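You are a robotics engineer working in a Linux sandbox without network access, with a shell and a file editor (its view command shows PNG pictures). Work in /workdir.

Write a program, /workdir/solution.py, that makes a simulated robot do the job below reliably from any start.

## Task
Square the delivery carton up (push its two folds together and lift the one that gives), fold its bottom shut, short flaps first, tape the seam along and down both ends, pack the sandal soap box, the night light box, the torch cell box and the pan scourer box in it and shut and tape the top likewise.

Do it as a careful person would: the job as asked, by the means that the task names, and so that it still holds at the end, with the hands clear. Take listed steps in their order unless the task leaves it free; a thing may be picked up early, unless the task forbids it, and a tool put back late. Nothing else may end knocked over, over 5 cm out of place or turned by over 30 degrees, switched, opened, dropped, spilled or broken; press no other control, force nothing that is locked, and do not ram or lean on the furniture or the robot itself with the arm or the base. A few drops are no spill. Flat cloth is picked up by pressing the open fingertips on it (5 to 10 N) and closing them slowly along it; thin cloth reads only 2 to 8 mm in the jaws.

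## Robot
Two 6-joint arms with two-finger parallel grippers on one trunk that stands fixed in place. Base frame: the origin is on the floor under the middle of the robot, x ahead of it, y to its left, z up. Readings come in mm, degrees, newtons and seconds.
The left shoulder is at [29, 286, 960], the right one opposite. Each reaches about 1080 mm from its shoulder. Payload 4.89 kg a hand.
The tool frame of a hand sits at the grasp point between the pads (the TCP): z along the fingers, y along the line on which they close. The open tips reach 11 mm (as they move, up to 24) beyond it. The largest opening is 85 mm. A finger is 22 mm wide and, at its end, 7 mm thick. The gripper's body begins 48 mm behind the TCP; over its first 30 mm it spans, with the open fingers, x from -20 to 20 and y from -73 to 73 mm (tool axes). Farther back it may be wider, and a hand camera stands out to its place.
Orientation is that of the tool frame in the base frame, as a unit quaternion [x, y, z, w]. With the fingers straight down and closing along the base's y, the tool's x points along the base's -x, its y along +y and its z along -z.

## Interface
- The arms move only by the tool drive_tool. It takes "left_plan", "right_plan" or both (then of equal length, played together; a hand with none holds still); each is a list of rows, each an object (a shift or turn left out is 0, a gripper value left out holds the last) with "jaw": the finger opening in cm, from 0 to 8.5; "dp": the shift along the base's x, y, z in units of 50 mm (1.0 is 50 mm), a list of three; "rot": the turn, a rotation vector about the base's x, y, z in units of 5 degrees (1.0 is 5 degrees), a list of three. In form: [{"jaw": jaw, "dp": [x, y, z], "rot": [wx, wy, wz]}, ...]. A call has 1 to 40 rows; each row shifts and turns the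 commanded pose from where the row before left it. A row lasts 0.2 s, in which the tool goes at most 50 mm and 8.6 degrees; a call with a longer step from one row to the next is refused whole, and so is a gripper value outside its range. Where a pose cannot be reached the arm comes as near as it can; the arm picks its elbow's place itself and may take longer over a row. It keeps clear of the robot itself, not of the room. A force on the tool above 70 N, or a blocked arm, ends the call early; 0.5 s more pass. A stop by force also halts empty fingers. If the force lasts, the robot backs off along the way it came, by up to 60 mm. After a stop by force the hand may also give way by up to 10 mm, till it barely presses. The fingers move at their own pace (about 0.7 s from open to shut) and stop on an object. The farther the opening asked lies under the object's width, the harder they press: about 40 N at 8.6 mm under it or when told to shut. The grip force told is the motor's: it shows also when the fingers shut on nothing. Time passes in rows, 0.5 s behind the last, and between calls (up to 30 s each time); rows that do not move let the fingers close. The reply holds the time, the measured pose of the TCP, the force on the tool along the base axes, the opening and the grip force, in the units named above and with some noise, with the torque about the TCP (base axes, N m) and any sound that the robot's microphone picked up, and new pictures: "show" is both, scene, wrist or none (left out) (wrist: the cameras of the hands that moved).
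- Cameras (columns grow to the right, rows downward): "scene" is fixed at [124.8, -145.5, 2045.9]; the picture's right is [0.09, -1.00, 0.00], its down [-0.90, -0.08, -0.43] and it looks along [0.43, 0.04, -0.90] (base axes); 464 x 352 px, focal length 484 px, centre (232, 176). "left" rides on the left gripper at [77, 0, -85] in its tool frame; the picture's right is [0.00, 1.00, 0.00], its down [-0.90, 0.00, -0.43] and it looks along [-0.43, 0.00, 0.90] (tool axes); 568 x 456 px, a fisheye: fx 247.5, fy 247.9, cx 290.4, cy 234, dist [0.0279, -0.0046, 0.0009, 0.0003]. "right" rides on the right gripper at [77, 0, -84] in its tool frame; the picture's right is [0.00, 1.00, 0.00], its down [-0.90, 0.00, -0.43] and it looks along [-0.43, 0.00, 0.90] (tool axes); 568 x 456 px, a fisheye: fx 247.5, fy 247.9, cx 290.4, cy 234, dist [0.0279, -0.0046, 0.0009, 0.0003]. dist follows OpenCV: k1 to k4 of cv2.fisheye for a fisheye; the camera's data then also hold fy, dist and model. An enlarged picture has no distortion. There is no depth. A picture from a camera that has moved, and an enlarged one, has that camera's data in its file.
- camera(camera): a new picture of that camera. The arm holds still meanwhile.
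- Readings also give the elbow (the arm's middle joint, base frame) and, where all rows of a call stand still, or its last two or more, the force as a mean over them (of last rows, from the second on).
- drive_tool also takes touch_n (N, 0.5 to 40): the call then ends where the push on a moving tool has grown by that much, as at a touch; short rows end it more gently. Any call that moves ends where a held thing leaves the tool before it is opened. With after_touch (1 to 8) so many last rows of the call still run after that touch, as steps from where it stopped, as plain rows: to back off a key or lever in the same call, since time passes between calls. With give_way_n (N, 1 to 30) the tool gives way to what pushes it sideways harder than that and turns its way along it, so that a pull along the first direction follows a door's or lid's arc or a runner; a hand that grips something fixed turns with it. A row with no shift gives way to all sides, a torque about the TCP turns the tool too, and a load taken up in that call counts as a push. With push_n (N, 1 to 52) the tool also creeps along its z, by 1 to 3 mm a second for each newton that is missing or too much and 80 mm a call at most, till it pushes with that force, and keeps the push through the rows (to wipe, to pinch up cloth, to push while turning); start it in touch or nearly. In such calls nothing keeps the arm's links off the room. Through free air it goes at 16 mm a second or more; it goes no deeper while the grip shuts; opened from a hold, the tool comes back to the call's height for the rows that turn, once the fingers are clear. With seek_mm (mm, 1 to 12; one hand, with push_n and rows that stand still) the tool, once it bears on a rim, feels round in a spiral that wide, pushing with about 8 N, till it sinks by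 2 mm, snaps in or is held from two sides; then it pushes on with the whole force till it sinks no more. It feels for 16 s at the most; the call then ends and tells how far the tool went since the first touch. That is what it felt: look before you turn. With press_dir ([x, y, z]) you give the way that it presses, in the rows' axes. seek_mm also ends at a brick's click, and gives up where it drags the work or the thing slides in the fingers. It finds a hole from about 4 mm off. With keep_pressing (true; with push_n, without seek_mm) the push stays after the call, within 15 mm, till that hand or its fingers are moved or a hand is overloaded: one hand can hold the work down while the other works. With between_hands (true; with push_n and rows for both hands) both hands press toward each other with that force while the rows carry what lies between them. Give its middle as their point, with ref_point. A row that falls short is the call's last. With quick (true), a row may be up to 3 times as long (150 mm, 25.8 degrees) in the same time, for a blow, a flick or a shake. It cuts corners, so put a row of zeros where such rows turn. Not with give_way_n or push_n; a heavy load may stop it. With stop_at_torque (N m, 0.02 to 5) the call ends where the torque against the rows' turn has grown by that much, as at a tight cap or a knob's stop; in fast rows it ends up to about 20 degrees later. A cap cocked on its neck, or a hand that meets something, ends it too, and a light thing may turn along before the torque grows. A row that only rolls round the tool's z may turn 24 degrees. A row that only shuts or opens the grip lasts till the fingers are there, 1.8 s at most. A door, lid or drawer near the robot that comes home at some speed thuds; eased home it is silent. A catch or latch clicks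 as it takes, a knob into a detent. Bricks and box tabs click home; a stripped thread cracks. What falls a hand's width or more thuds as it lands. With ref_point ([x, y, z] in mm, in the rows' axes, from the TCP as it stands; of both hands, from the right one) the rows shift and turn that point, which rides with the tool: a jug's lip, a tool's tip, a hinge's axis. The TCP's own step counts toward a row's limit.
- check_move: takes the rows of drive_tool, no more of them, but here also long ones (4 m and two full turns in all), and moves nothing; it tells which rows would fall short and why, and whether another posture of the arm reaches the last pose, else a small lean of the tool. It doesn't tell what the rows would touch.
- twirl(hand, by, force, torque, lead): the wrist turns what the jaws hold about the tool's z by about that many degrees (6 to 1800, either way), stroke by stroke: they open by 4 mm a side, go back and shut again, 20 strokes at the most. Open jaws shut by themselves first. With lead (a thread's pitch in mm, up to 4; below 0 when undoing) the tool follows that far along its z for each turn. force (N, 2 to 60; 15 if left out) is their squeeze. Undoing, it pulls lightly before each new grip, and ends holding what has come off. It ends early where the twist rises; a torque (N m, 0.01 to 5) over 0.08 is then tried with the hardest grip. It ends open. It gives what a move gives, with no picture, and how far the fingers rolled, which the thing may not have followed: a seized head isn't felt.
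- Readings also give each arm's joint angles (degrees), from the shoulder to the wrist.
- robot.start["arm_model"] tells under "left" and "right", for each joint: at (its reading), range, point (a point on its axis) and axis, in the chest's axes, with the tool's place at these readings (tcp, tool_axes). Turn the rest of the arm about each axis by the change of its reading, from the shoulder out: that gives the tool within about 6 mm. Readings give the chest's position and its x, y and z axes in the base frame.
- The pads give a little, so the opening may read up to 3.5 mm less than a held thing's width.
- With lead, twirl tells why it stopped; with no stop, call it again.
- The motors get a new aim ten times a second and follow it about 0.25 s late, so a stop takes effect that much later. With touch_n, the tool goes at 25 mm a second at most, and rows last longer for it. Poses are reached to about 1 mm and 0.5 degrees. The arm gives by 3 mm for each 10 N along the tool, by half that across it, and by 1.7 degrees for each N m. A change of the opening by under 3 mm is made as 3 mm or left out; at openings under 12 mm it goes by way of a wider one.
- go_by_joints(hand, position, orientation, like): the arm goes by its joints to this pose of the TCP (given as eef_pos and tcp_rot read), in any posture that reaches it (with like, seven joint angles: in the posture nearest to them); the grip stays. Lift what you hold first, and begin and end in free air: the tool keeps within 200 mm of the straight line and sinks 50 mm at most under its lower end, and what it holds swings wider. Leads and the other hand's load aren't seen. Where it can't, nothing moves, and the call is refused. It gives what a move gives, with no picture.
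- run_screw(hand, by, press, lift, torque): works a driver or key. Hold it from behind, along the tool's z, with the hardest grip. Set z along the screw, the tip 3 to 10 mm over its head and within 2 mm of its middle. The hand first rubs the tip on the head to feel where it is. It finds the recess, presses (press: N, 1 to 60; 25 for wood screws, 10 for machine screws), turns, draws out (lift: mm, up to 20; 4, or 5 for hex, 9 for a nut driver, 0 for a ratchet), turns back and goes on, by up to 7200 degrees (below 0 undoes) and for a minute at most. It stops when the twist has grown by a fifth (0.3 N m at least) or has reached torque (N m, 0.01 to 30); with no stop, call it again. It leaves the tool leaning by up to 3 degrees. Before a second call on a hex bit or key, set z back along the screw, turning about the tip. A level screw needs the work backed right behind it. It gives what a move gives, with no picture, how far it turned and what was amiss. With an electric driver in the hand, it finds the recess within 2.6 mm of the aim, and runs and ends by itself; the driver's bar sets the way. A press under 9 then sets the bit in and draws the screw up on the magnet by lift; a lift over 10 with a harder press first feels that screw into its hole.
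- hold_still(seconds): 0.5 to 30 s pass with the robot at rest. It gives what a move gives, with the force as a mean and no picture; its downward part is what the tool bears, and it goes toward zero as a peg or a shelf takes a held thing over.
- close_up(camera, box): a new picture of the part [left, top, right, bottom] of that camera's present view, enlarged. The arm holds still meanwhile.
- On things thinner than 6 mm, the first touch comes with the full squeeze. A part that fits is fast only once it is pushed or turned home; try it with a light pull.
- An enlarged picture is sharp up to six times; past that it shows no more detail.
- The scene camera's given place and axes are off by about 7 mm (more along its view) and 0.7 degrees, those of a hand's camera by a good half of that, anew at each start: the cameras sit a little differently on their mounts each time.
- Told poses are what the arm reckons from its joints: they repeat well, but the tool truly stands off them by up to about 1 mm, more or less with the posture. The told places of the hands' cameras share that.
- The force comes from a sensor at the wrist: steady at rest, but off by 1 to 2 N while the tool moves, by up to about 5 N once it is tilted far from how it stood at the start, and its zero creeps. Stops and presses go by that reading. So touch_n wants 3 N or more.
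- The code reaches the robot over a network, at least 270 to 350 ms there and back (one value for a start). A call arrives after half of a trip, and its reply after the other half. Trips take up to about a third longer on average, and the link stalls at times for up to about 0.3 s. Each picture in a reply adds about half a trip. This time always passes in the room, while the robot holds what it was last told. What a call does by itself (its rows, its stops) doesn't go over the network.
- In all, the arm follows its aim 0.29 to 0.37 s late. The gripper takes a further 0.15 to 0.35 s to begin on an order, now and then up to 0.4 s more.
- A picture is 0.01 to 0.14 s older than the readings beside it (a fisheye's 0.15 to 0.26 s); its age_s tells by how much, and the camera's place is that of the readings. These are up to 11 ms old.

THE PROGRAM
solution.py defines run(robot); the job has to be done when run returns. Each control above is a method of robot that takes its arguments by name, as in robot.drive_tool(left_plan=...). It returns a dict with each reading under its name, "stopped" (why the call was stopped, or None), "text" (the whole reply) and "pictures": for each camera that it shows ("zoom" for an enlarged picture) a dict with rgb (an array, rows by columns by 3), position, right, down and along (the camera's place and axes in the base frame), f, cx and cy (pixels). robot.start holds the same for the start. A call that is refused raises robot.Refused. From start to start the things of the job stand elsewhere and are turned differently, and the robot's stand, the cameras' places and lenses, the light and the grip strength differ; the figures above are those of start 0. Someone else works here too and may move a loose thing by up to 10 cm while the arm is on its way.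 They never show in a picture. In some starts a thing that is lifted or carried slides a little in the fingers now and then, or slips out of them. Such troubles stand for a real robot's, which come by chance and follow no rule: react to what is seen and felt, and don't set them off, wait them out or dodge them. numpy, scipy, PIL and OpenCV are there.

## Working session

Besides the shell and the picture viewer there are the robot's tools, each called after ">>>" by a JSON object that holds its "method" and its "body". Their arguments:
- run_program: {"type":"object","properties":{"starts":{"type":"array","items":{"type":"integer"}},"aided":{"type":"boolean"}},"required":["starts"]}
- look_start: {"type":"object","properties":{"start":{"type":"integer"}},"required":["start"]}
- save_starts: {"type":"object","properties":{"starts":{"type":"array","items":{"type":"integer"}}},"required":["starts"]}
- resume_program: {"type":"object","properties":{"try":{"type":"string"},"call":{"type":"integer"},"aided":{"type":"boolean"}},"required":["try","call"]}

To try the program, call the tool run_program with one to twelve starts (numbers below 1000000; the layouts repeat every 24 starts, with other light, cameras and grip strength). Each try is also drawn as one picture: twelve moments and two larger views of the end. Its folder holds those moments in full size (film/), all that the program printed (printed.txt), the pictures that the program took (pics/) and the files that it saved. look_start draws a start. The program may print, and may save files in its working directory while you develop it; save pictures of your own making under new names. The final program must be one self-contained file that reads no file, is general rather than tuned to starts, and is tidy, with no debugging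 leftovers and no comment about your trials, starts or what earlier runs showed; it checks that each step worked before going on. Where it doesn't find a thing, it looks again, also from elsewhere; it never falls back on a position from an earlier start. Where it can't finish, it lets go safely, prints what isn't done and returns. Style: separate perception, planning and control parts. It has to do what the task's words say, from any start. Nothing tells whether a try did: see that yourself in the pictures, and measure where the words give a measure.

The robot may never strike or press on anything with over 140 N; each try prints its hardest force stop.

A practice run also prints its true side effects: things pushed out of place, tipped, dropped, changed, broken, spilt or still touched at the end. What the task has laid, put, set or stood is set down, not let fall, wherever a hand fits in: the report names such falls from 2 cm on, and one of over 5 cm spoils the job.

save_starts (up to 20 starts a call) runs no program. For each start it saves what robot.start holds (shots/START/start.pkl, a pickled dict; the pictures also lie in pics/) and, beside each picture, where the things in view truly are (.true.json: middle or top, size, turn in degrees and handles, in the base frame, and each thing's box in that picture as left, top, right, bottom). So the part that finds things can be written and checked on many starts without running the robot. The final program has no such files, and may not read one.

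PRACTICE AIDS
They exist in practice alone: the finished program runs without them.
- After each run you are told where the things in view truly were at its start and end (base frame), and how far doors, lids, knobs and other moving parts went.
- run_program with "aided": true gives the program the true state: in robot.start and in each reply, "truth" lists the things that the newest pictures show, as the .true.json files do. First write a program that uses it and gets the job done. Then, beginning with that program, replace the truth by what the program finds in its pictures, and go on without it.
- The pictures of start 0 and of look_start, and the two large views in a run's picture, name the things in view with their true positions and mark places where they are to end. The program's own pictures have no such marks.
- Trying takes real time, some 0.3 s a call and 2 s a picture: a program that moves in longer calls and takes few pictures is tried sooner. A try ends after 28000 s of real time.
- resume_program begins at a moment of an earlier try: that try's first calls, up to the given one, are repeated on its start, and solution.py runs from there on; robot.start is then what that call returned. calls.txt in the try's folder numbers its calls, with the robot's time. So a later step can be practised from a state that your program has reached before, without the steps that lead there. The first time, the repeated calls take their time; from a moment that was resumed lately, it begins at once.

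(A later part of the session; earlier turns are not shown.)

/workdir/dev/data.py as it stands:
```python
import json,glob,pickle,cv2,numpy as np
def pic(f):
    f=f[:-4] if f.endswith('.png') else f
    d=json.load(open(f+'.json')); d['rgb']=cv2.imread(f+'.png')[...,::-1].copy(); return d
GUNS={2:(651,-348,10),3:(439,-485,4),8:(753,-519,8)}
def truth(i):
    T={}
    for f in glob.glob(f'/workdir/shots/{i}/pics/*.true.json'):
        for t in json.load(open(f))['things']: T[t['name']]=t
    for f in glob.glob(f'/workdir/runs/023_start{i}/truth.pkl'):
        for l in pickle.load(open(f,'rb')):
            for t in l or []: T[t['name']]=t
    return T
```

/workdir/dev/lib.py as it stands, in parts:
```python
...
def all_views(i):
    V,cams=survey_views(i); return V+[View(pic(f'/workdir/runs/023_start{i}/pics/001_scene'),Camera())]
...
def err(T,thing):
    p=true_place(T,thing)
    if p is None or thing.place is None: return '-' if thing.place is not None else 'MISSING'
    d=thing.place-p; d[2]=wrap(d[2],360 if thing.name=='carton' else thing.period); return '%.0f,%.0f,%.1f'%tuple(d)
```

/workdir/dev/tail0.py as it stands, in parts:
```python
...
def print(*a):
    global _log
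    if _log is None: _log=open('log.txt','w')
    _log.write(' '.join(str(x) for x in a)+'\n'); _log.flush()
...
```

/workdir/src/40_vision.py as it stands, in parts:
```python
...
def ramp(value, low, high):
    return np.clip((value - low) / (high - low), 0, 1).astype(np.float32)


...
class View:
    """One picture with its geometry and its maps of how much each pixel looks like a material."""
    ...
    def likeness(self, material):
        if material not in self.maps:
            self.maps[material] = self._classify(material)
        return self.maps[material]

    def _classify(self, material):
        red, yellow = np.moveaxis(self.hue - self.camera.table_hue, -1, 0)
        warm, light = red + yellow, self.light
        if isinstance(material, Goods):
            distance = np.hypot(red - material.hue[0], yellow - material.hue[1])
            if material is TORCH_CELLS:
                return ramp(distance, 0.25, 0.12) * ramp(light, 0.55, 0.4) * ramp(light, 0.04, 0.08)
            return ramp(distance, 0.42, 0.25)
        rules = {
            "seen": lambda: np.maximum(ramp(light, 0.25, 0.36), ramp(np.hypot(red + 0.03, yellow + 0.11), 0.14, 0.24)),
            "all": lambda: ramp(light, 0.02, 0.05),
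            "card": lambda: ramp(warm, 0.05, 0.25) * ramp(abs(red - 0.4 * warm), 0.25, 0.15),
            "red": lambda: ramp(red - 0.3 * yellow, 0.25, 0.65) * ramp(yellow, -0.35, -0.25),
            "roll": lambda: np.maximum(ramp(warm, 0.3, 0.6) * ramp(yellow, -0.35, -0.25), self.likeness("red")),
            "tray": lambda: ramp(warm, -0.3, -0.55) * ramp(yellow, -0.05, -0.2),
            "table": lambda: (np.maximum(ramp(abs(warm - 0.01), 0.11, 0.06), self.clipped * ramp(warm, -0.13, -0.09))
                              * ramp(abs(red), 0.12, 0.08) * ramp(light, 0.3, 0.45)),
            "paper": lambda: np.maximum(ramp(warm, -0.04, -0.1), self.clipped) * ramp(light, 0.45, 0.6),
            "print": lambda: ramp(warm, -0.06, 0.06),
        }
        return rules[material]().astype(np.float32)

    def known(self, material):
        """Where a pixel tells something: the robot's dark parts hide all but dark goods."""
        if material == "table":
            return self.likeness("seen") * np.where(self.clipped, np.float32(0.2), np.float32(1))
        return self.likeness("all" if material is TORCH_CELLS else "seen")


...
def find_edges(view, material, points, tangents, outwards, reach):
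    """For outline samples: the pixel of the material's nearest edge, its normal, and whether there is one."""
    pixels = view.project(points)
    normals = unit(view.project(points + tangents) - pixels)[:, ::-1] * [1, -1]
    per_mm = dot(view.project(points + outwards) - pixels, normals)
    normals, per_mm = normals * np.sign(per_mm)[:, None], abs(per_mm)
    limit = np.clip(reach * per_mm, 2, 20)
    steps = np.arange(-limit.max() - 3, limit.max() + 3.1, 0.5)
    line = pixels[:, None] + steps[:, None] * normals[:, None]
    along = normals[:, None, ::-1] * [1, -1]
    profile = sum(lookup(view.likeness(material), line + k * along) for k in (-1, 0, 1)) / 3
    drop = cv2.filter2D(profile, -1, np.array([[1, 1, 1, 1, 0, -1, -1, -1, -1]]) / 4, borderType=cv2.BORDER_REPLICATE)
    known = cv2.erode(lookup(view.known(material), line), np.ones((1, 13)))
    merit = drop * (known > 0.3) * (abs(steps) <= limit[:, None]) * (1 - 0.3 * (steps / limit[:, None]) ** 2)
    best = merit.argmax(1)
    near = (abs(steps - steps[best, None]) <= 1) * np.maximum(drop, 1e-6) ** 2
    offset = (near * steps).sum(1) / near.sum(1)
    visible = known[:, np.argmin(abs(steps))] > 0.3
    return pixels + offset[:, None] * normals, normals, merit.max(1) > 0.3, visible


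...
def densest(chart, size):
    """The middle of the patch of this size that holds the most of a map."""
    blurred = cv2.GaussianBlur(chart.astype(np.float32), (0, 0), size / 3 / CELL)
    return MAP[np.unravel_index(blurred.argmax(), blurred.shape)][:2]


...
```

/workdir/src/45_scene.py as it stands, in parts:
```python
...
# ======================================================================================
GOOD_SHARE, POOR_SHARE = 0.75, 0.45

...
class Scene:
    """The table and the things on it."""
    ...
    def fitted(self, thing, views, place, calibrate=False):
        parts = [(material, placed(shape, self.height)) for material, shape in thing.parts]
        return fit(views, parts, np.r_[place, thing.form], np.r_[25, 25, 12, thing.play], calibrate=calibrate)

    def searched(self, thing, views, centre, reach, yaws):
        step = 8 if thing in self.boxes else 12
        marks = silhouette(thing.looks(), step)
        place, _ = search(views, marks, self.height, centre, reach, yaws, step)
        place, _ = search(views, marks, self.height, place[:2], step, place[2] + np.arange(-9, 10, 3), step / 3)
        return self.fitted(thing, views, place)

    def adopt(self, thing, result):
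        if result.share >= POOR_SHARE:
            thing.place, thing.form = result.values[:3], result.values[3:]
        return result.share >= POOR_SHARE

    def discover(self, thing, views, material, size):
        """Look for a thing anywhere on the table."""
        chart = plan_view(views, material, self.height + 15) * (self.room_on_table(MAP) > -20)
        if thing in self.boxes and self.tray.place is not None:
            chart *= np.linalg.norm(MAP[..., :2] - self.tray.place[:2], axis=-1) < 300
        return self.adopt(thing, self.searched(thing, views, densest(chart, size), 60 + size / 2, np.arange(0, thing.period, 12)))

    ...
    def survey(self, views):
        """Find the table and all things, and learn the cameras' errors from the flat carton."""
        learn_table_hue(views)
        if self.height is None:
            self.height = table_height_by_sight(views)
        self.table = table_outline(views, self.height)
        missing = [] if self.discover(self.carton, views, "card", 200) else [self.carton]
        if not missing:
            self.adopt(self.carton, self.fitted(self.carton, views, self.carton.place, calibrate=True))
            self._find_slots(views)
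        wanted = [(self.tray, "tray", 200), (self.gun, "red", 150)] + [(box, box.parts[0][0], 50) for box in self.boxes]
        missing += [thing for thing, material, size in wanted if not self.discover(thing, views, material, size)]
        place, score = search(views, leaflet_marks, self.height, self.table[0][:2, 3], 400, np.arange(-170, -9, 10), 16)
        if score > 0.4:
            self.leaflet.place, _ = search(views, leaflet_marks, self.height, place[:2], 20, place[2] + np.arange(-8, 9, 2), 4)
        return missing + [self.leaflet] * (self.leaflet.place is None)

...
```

View /workdir/tmp/m.png

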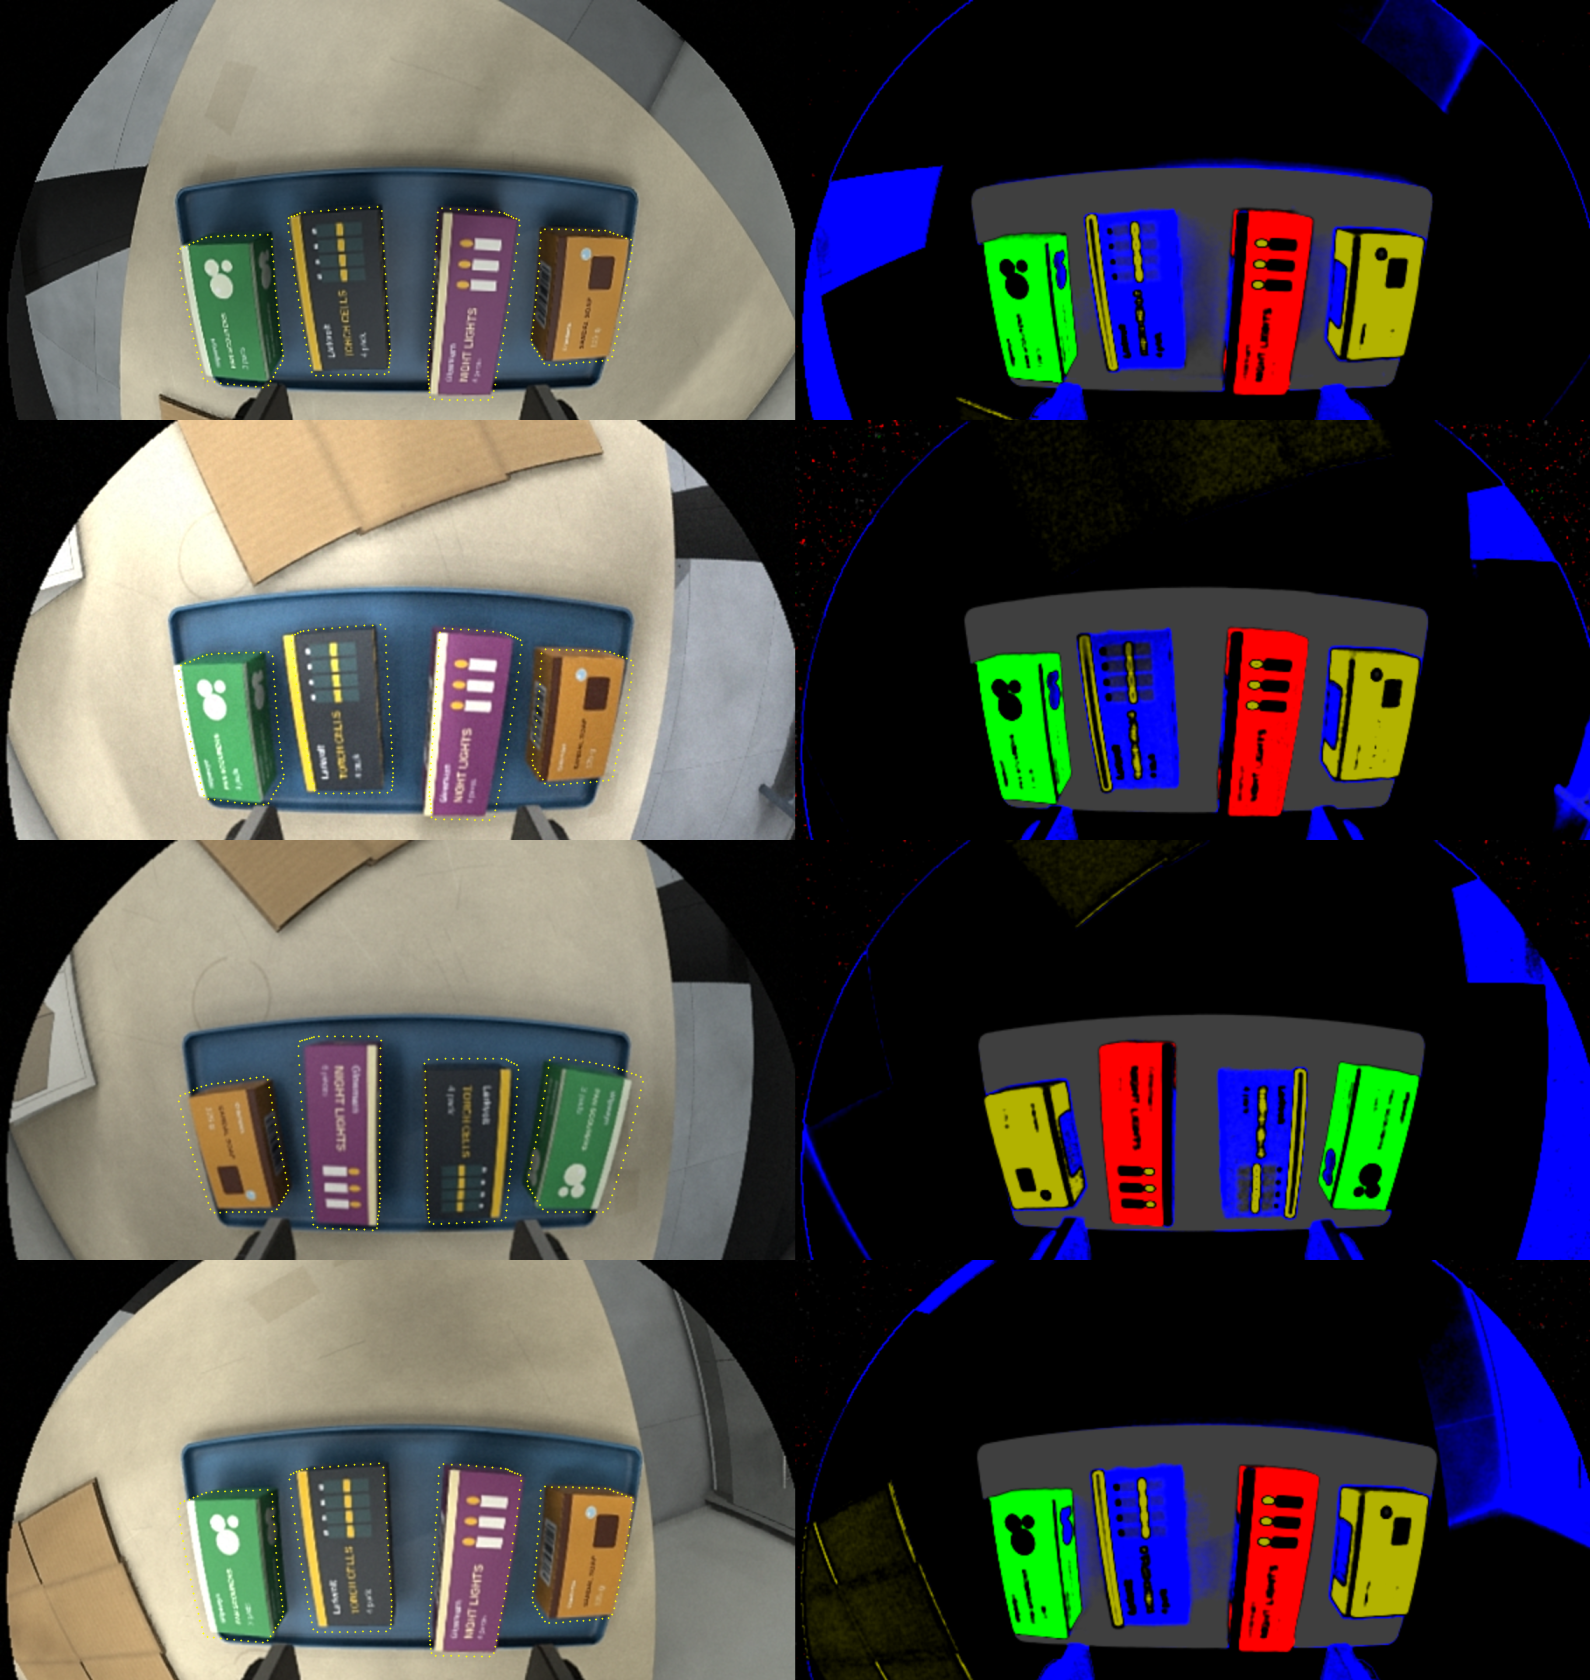

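```bash
cd /workdir && python3 - <<'E'
s=open('src/40_vision.py').read()
s=s.replace('''            distance = np.hypot(red - material.hue[0], yellow - material.hue[1])
            if material is TORCH_CELLS:
                return ramp(distance, 0.25, 0.12) * ramp(light, 0.55, 0.4) * ramp(light, 0.04, 0.08)
            return ramp(distance, 0.42, 0.25)
''','''            distance = np.hypot(red - material.hue[0], yellow - material.hue[1])
            own = ramp(distance, 0.42, 0.25)
            if material is TORCH_CELLS:
                own = ramp(distance, 0.25, 0.12) * ramp(light, 0.55, 0.4)
            own = own * ramp(light, 0.04, 0.08)
            close_by = ramp(cv2.GaussianBlur(own, (0, 0), 4), 0.03, 0.1)
            stripe = ramp(light, 0.45, 0.6) * (1 - self.likeness("tray")) * (1 - self.likeness("table"))
            return np.maximum(own, close_by * stripe * (1 - self.likeness("card") * (material is not TORCH_CELLS)))
''')
s=s.replace('''            "all": lambda: ramp(light, 0.02, 0.05),
''','''            "above fingers": lambda: np.maximum(self.likeness("seen"), ramp(light, 0.03, 0.06) * self._upper_half()),
''')
s=s.replace('''        return self.likeness("all" if material is TORCH_CELLS else "seen")''','''        return self.likeness("above fingers" if material is TORCH_CELLS else "seen")

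    def _upper_half(self):
        rows = np.arange(len(self.light))[:, None]
        return (rows < self.data["cy"] + 15) | (self.data.get("model") != "fisheye")''')
s=s.replace('''    return pixels + offset[:, None] * normals, normals, merit.max(1) > 0.3, visible''','''    return pixels + offset[:, None] * normals, normals / np.hypot(1, per_mm)[:, None], merit.max(1) > 0.3, visible''')
s=s.replace('''the pixel of the material's nearest edge, its normal, and whether there is one."""''','''the material's nearest edge pixel, its weighted normal, whether found, whether in sight."""''')
open('src/40_vision.py','w').write(s)
s=open('src/45_scene.py').read()
s=s.replace('''    def searched(self, thing, views, centre, reach, yaws):''','''    def searched(self, thing, views, centre, reach, yaws, calibrate=False):''')
s=s.replace('''step / 3)
        return self.fitted(thing, views, place)''','''step / 3)
        return self.fitted(thing, views, place, calibrate)''')
s=s.replace('''    def discover(self, thing, views, material, size):''','''    def discover(self, thing, views, material, size, calibrate=False):''')
s=s.replace('''        return self.adopt(thing, self.searched(thing, views, densest(chart, size), 60 + size / 2, np.arange(0, thing.period, 12)))''','''        yaws = np.arange(0, thing.period, 12)
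        return self.adopt(thing, self.searched(thing, views, densest(chart, size), 40 + size / 2, yaws, calibrate))''')
s=s.replace('''"card", 200) else [self.carton]
        if not missing:
            self.adopt(self.carton, self.fitted(self.carton, views, self.carton.place, calibrate=True))
''','''"card", 200, calibrate=True) else [self.carton]
        if not missing:
''')
s=s.replace("GOOD_SHARE, POOR_SHARE = 0.75, 0.45","GOOD_SHARE, POOR_SHARE = 0.75, 0.4")
open('src/45_scene.py','w').write(s)
E
cat > tmp/a.py <<'E'
exec(open('dev/lib.py').read())
for i in map(int,sys.argv[1:]):
    V=all_views(i); T=truth(i); t0=time.time()
    S=Scene(); S.height=740; m=S.survey(V)
    th=[S.carton,S.gun,S.tray,S.leaflet]+S.boxes
    o=f"{i} {[x.name for x in m]} "+' '.join((err(T,x)+('(%.2f)'%S.fitted(x,V,x.place).share if x.parts and x.place is not None else '')).ljust(19) for x in th)+'%.0fs'%(time.time()-t0)
    if glob.glob(f'runs/023_start{i}/pics/005_left.png'):
        v=View(pic(f'runs/023_start{i}/pics/005_left'),V[0].camera); o+='\n    near '
        for x in S.boxes:
            if x.place is not None: r=S.fitted(x,[v],x.place); x.place=r.values; o+=err(T,x)+'(%.2f)  '%r.share
        v=View(pic(f'runs/023_start{i}/pics/005_right'),V[1].camera); x=S.gun; r=S.fitted(x,[v],x.place); x.place=r.values; o+=' gun '+err(T,x)+'(%.2f)  '%r.share
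    print(o,flush=True)
E
export OMP_NUM_THREADS=1; python3 tmp/a.py 0 1 2 3 4 5 > tmp/o1 & python3 tmp/a.py 6 7 8 9 10 11 > tmp/o2; wait; cat tmp/o1 tmp/o2
```

```text
0 [] -0,1,-0.1(0.98)     -(0.89)             -1,2,0.1(0.65)      -                   -2,1,-0.1(0.59)     -1,1,-0.7(0.79)     -0,2,0.5(0.65)      -4,1,-0.4(0.77)    13s
1 [] -0,1,-0.1(0.99)     1,0,0.2(0.87)       1,2,0.3(0.79)       7,2,0.0             1,2,0.5(0.65)       0,2,0.3(0.80)       -1,2,0.5(0.76)      -1,1,0.7(0.94)     13s
    near 3,-0,0.4(0.77)  4,1,4.2(0.60)  -0,3,0.9(0.73)  1,1,-1.0(1.00)   gun 1,1,0.3(0.66)  
2 [] 0,-1,-0.1(0.99)     1,-1,-0.4(0.87)     -1,1,0.1(0.59)      -7,-4,1.0           1,-2,0.3(0.70)      -0,1,-1.0(0.72)     -2,1,-0.4(0.64)     0,1,-1.1(0.81)     11s
3 [] 0,-1,0.0(0.99)      -1,-1,0.5(0.88)     -1,3,-0.7(0.76)     -3,-2,1.0           -1,3,0.4(0.76)      -1,-0,-3.4(0.72)    -2,0,-0.8(0.66)     0,2,1.2(0.82)      12s
4 [] 1,0,-0.1(0.97)      -(0.88)             1,0,0.4(0.59)       -                   2,0,0.7(0.55)       2,-1,-0.5(0.77)     2,0,-1.8(0.66)      -0,0,0.3(0.85)     13s
5 [] 2,-1,-0.1(0.99)     1,-1,0.7(0.88)      3,1,-0.2(0.63)      -                   3,-1,0.2(0.78)      1,0,-1.4(0.77)      -3,2,0.6(0.72)      2,1,0.0(0.91)      13s
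    near 1,1,0.0(0.81)  -3,1,3.4(0.62)  -0,1,0.1(0.69)  1,1,-0.7(1.00)   gun 3,0,1.0(0.65)  
6 [] -1,-1,-0.1(0.94)    -0,-1,0.1(0.82)     1,0,-0.3(0.66)      -2,-4,1.0           1,-1,0.2(0.73)      -1,0,-0.8(0.69)     -2,1,-1.8(0.72)     1,1,-0.5(0.87)     13s
    near 3,-4,-0.0(0.77)  -1,-3,-4.5(0.53)  2,-1,-0.1(0.61)  3,-1,-0.2(1.00)   gun 3,2,0.5(0.66)  
7 [] -1,-0,0.7(0.99)     1,-1,1.0(0.88)      -3,1,0.1(0.56)      -6,1,0.0            -1,1,0.9(0.72)      -1,0,0.8(0.69)      -1,1,0.8(0.75)      -1,0,0.3(0.90)     12s
    near 1,4,0.5(0.76)  0,1,-4.1(0.62)  -3,3,0.5(0.68)  -1,1,0.1(1.00)   gun 2,-0,1.0(0.57)  
8 [] -0,-1,0.6(0.99)     250,-9,138.4(0.55)  -0,0,-0.1(0.69)     -5,-1,2.0           -1,-0,-0.2(0.76)    0,0,-1.8(0.70)      -1,1,-0.1(0.67)     -3,0,0.7(0.91)     13s
    near 0,1,0.9(0.75)  2,-2,-0.1(0.69)  0,-0,0.5(0.78)  -1,-1,-1.1(0.86)   gun 248,-10,136.2(0.43)  
9 [] 1,-0,-0.1(0.96)     -(0.92)             -1,1,0.4(0.55)      -                   1,1,0.3(0.68)       -1,1,0.2(0.82)      -4,-0,-0.5(0.68)    1,1,0.7(0.82)      12s
10 [] -1,1,-0.3(0.99)     -1,2,0.4(0.75)      -3,5,0.2(0.71)      -5,0,1.0            -4,0,0.4(0.63)      -2,2,0.5(0.76)      -4,4,0.3(0.56)      -2,1,0.9(0.88)     13s
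    near 2,2,1.0(0.98)  3,3,0.0(0.75)  3,3,1.0(0.60)  3,0,-0.1(0.98)   gun -1,1,0.5(0.78)  
11 [] 1,0,0.4(0.96)       1,0,0.7(0.86)       1,2,0.3(0.72)       -                   -3,1,1.2(0.61)      1,2,0.3(0.82)       -1,1,-0.2(0.71)     0,1,0.6(0.88)      12s
```

```bash
cd /workdir && grep -h "STOP" runs/*/log.txt runs/*/*/log.txt 2>/dev/null | cut -c1-110 | sed 's/[0-9]\+/N/g' | sort | uniq -c; ls runs/020_start1; grep -h -A14 "time_s" runs/020_start1/log.txt | tail -22 | cut -c1-200; grep -h "lift\|th1\|free\|near\|squeeze\|turned\|down" -A1 runs/013_start1/log.txt | cut -c1-170 | head -24; head -c 600 runs/019_start1/calls.txt
```

```text
      2 STOP stopped in row N (left hand): the force on the tool changed by as much as w
      3 STOP stopped in row N (left hand): the force on the tool passed its limit at N
      1 STOP stopped in row N (left hand): the force on the tool passed its limit at N 
      2 STOP stopped in row N (left hand): the held thing left the tool; the commanded p
      8 STOP stopped in row N (right hand): the force on the tool changed by as much as 
      2 STOP stopped in row N (right hand): the force on the tool passed its limit at N
calls.txt
film
film.png
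log.txt
pics
printed.txt
solution.py
right_eef_pos: [503.6, -330.9, 1229.1]
right_tcp_rot: [0.055, 0.923, -0.025, 0.381]
right_ft_force: [0.3, 0.7, -4.2]
right_moment: [0.02, 0.06, -0.07]
right_width: 22.1
right_finger_force: 31.1
--
time_s: 312.4
left_eef_pos: [521.5, -228.1, 930.5]
left_tcp_rot: [0.727, 0.642, -0.182, 0.162]
left_ft_force: [0.6, -0.1, 23.9]
left_moment: [0.06, 0.32, -0.15]
left_width: 88.0
left_finger_force: 6.1
left_joint angles: [37.6, 37.5, 0.0, 79.9, 132.6, 66.1, -56.3]
left_elbow: [261.0, 257.1, 1296.9]
right_eef_pos: [482.0, -491.1, 1022.0]
right_tcp_rot: [0.136, 0.896, 0.175, 0.385]
right_ft_force: [0.4, 0.1, -3.9]
right_moment: [-0.11, 0.08, -0.03]
right_width: 22.1
right_finger_force: 30.6
lift t=11.2 | l [515,-26,760] F[0.1,28.0,3.7] w60 | r [514,-413,789] F[0.6,-30.2,3.9] w60
th116 t=16.9 | l [514,-98,772] F[2.5,-8.4,24.5] w60 | r [513,-284,892] F[1.3,-4.8,-0.3] w60
    C[514.0, -245.0, 759.0] yaw-90.0 tilt9 lw=129 rw=129 
th122 t=18.7 | l [514,-96,773] F[3.1,-2.2,26.6] w60 | r [514,-274,889] F[0.8,-20.2,13.5] w60
    C[514.0, -248.0, 761.0] yaw-90.0 tilt10 lw=135 rw=135 
--
free t=44.7 | l [514,-76,772] F[1.2,-0.4,-0.8] w60 | r [514,-428,893] F[0.6,0.3,-0.2] w60
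    C[514.0, -244.0, 742.0] yaw-90.0 tilt0 lw=92 rw=92 
near t=56.1 | l [513,-108,818] F[2.7,1.9,0.3] w70 | r [513,-374,818] F[-1.2,-1.3,0.8] w70
    C[514.0, -241.0, 742.0] yaw-90.0 tilt0 rw=90 lw=90 
squeeze t=57.9 | l [514,-109,818] F[2.5,17.5,0.2] w72 | r [513,-373,819] F[-1.1,-16.4,0.2] w72
    C[515.0, -241.0, 742.0] yaw-90.0 tilt0 lw=90 rw=90 
turned t=63.9 | l [517,-109,897] F[6.3,17.2,1.4] w72 | r [517,-373,897] F[-2.3,-15.6,0.2] w72
    C[440.0, -241.0, 895.0] yaw-90.0 tilt90 rw=90 lw=90 
down t=66.5 | l [517,-109,867] F[6.0,18.1,5.0] w72 | r [516,-373,867] F[-2.1,-18.4,2.0] w72
    C[440.0, -241.0, 866.0] yaw-90.0 tilt90 lw=90 rw=90 
--
free t=70.6 | l [514,-52,1039] F[3.7,1.5,0.3] w70 | r [514,-430,1038] F[-1.5,-0.8,0.0] w70
    C[440.0, -241.0, 866.0] yaw-90.0 tilt90 rw=90 lw=90 
1 3.4 s drive_tool
2 5.2 s drive_tool
3 7.6 s drive_tool
4 11.2 s drive_tool
5 16.9 s drive_tool
6 18.7 s drive_tool
7 39.8 s hold_still
8 43.4 s drive_tool
9 44.7 s drive_tool
10 46.7 s drive_tool
11 50.1 s drive_tool
12 53.9 s drive_tool
13 56.1 s drive_tool
14 57.9 s drive_tool
15 63.9 s drive_tool
16 66.5 s drive_tool
17 68.1 s drive_tool
18 70.6 s drive_tool
19 77.3 s drive_tool
20 79.7 s drive_tool
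21 83.5 s drive_tool
22 86.5 s drive_tool
23 107.5 s hold_still
24 108.8 s drive_tool
25 110.2 s drive_tool
26 112.1 s drive_tool
27 143.2 s hold_still
28 146.6 s drive_tool
29 148.0 s drive_t
```

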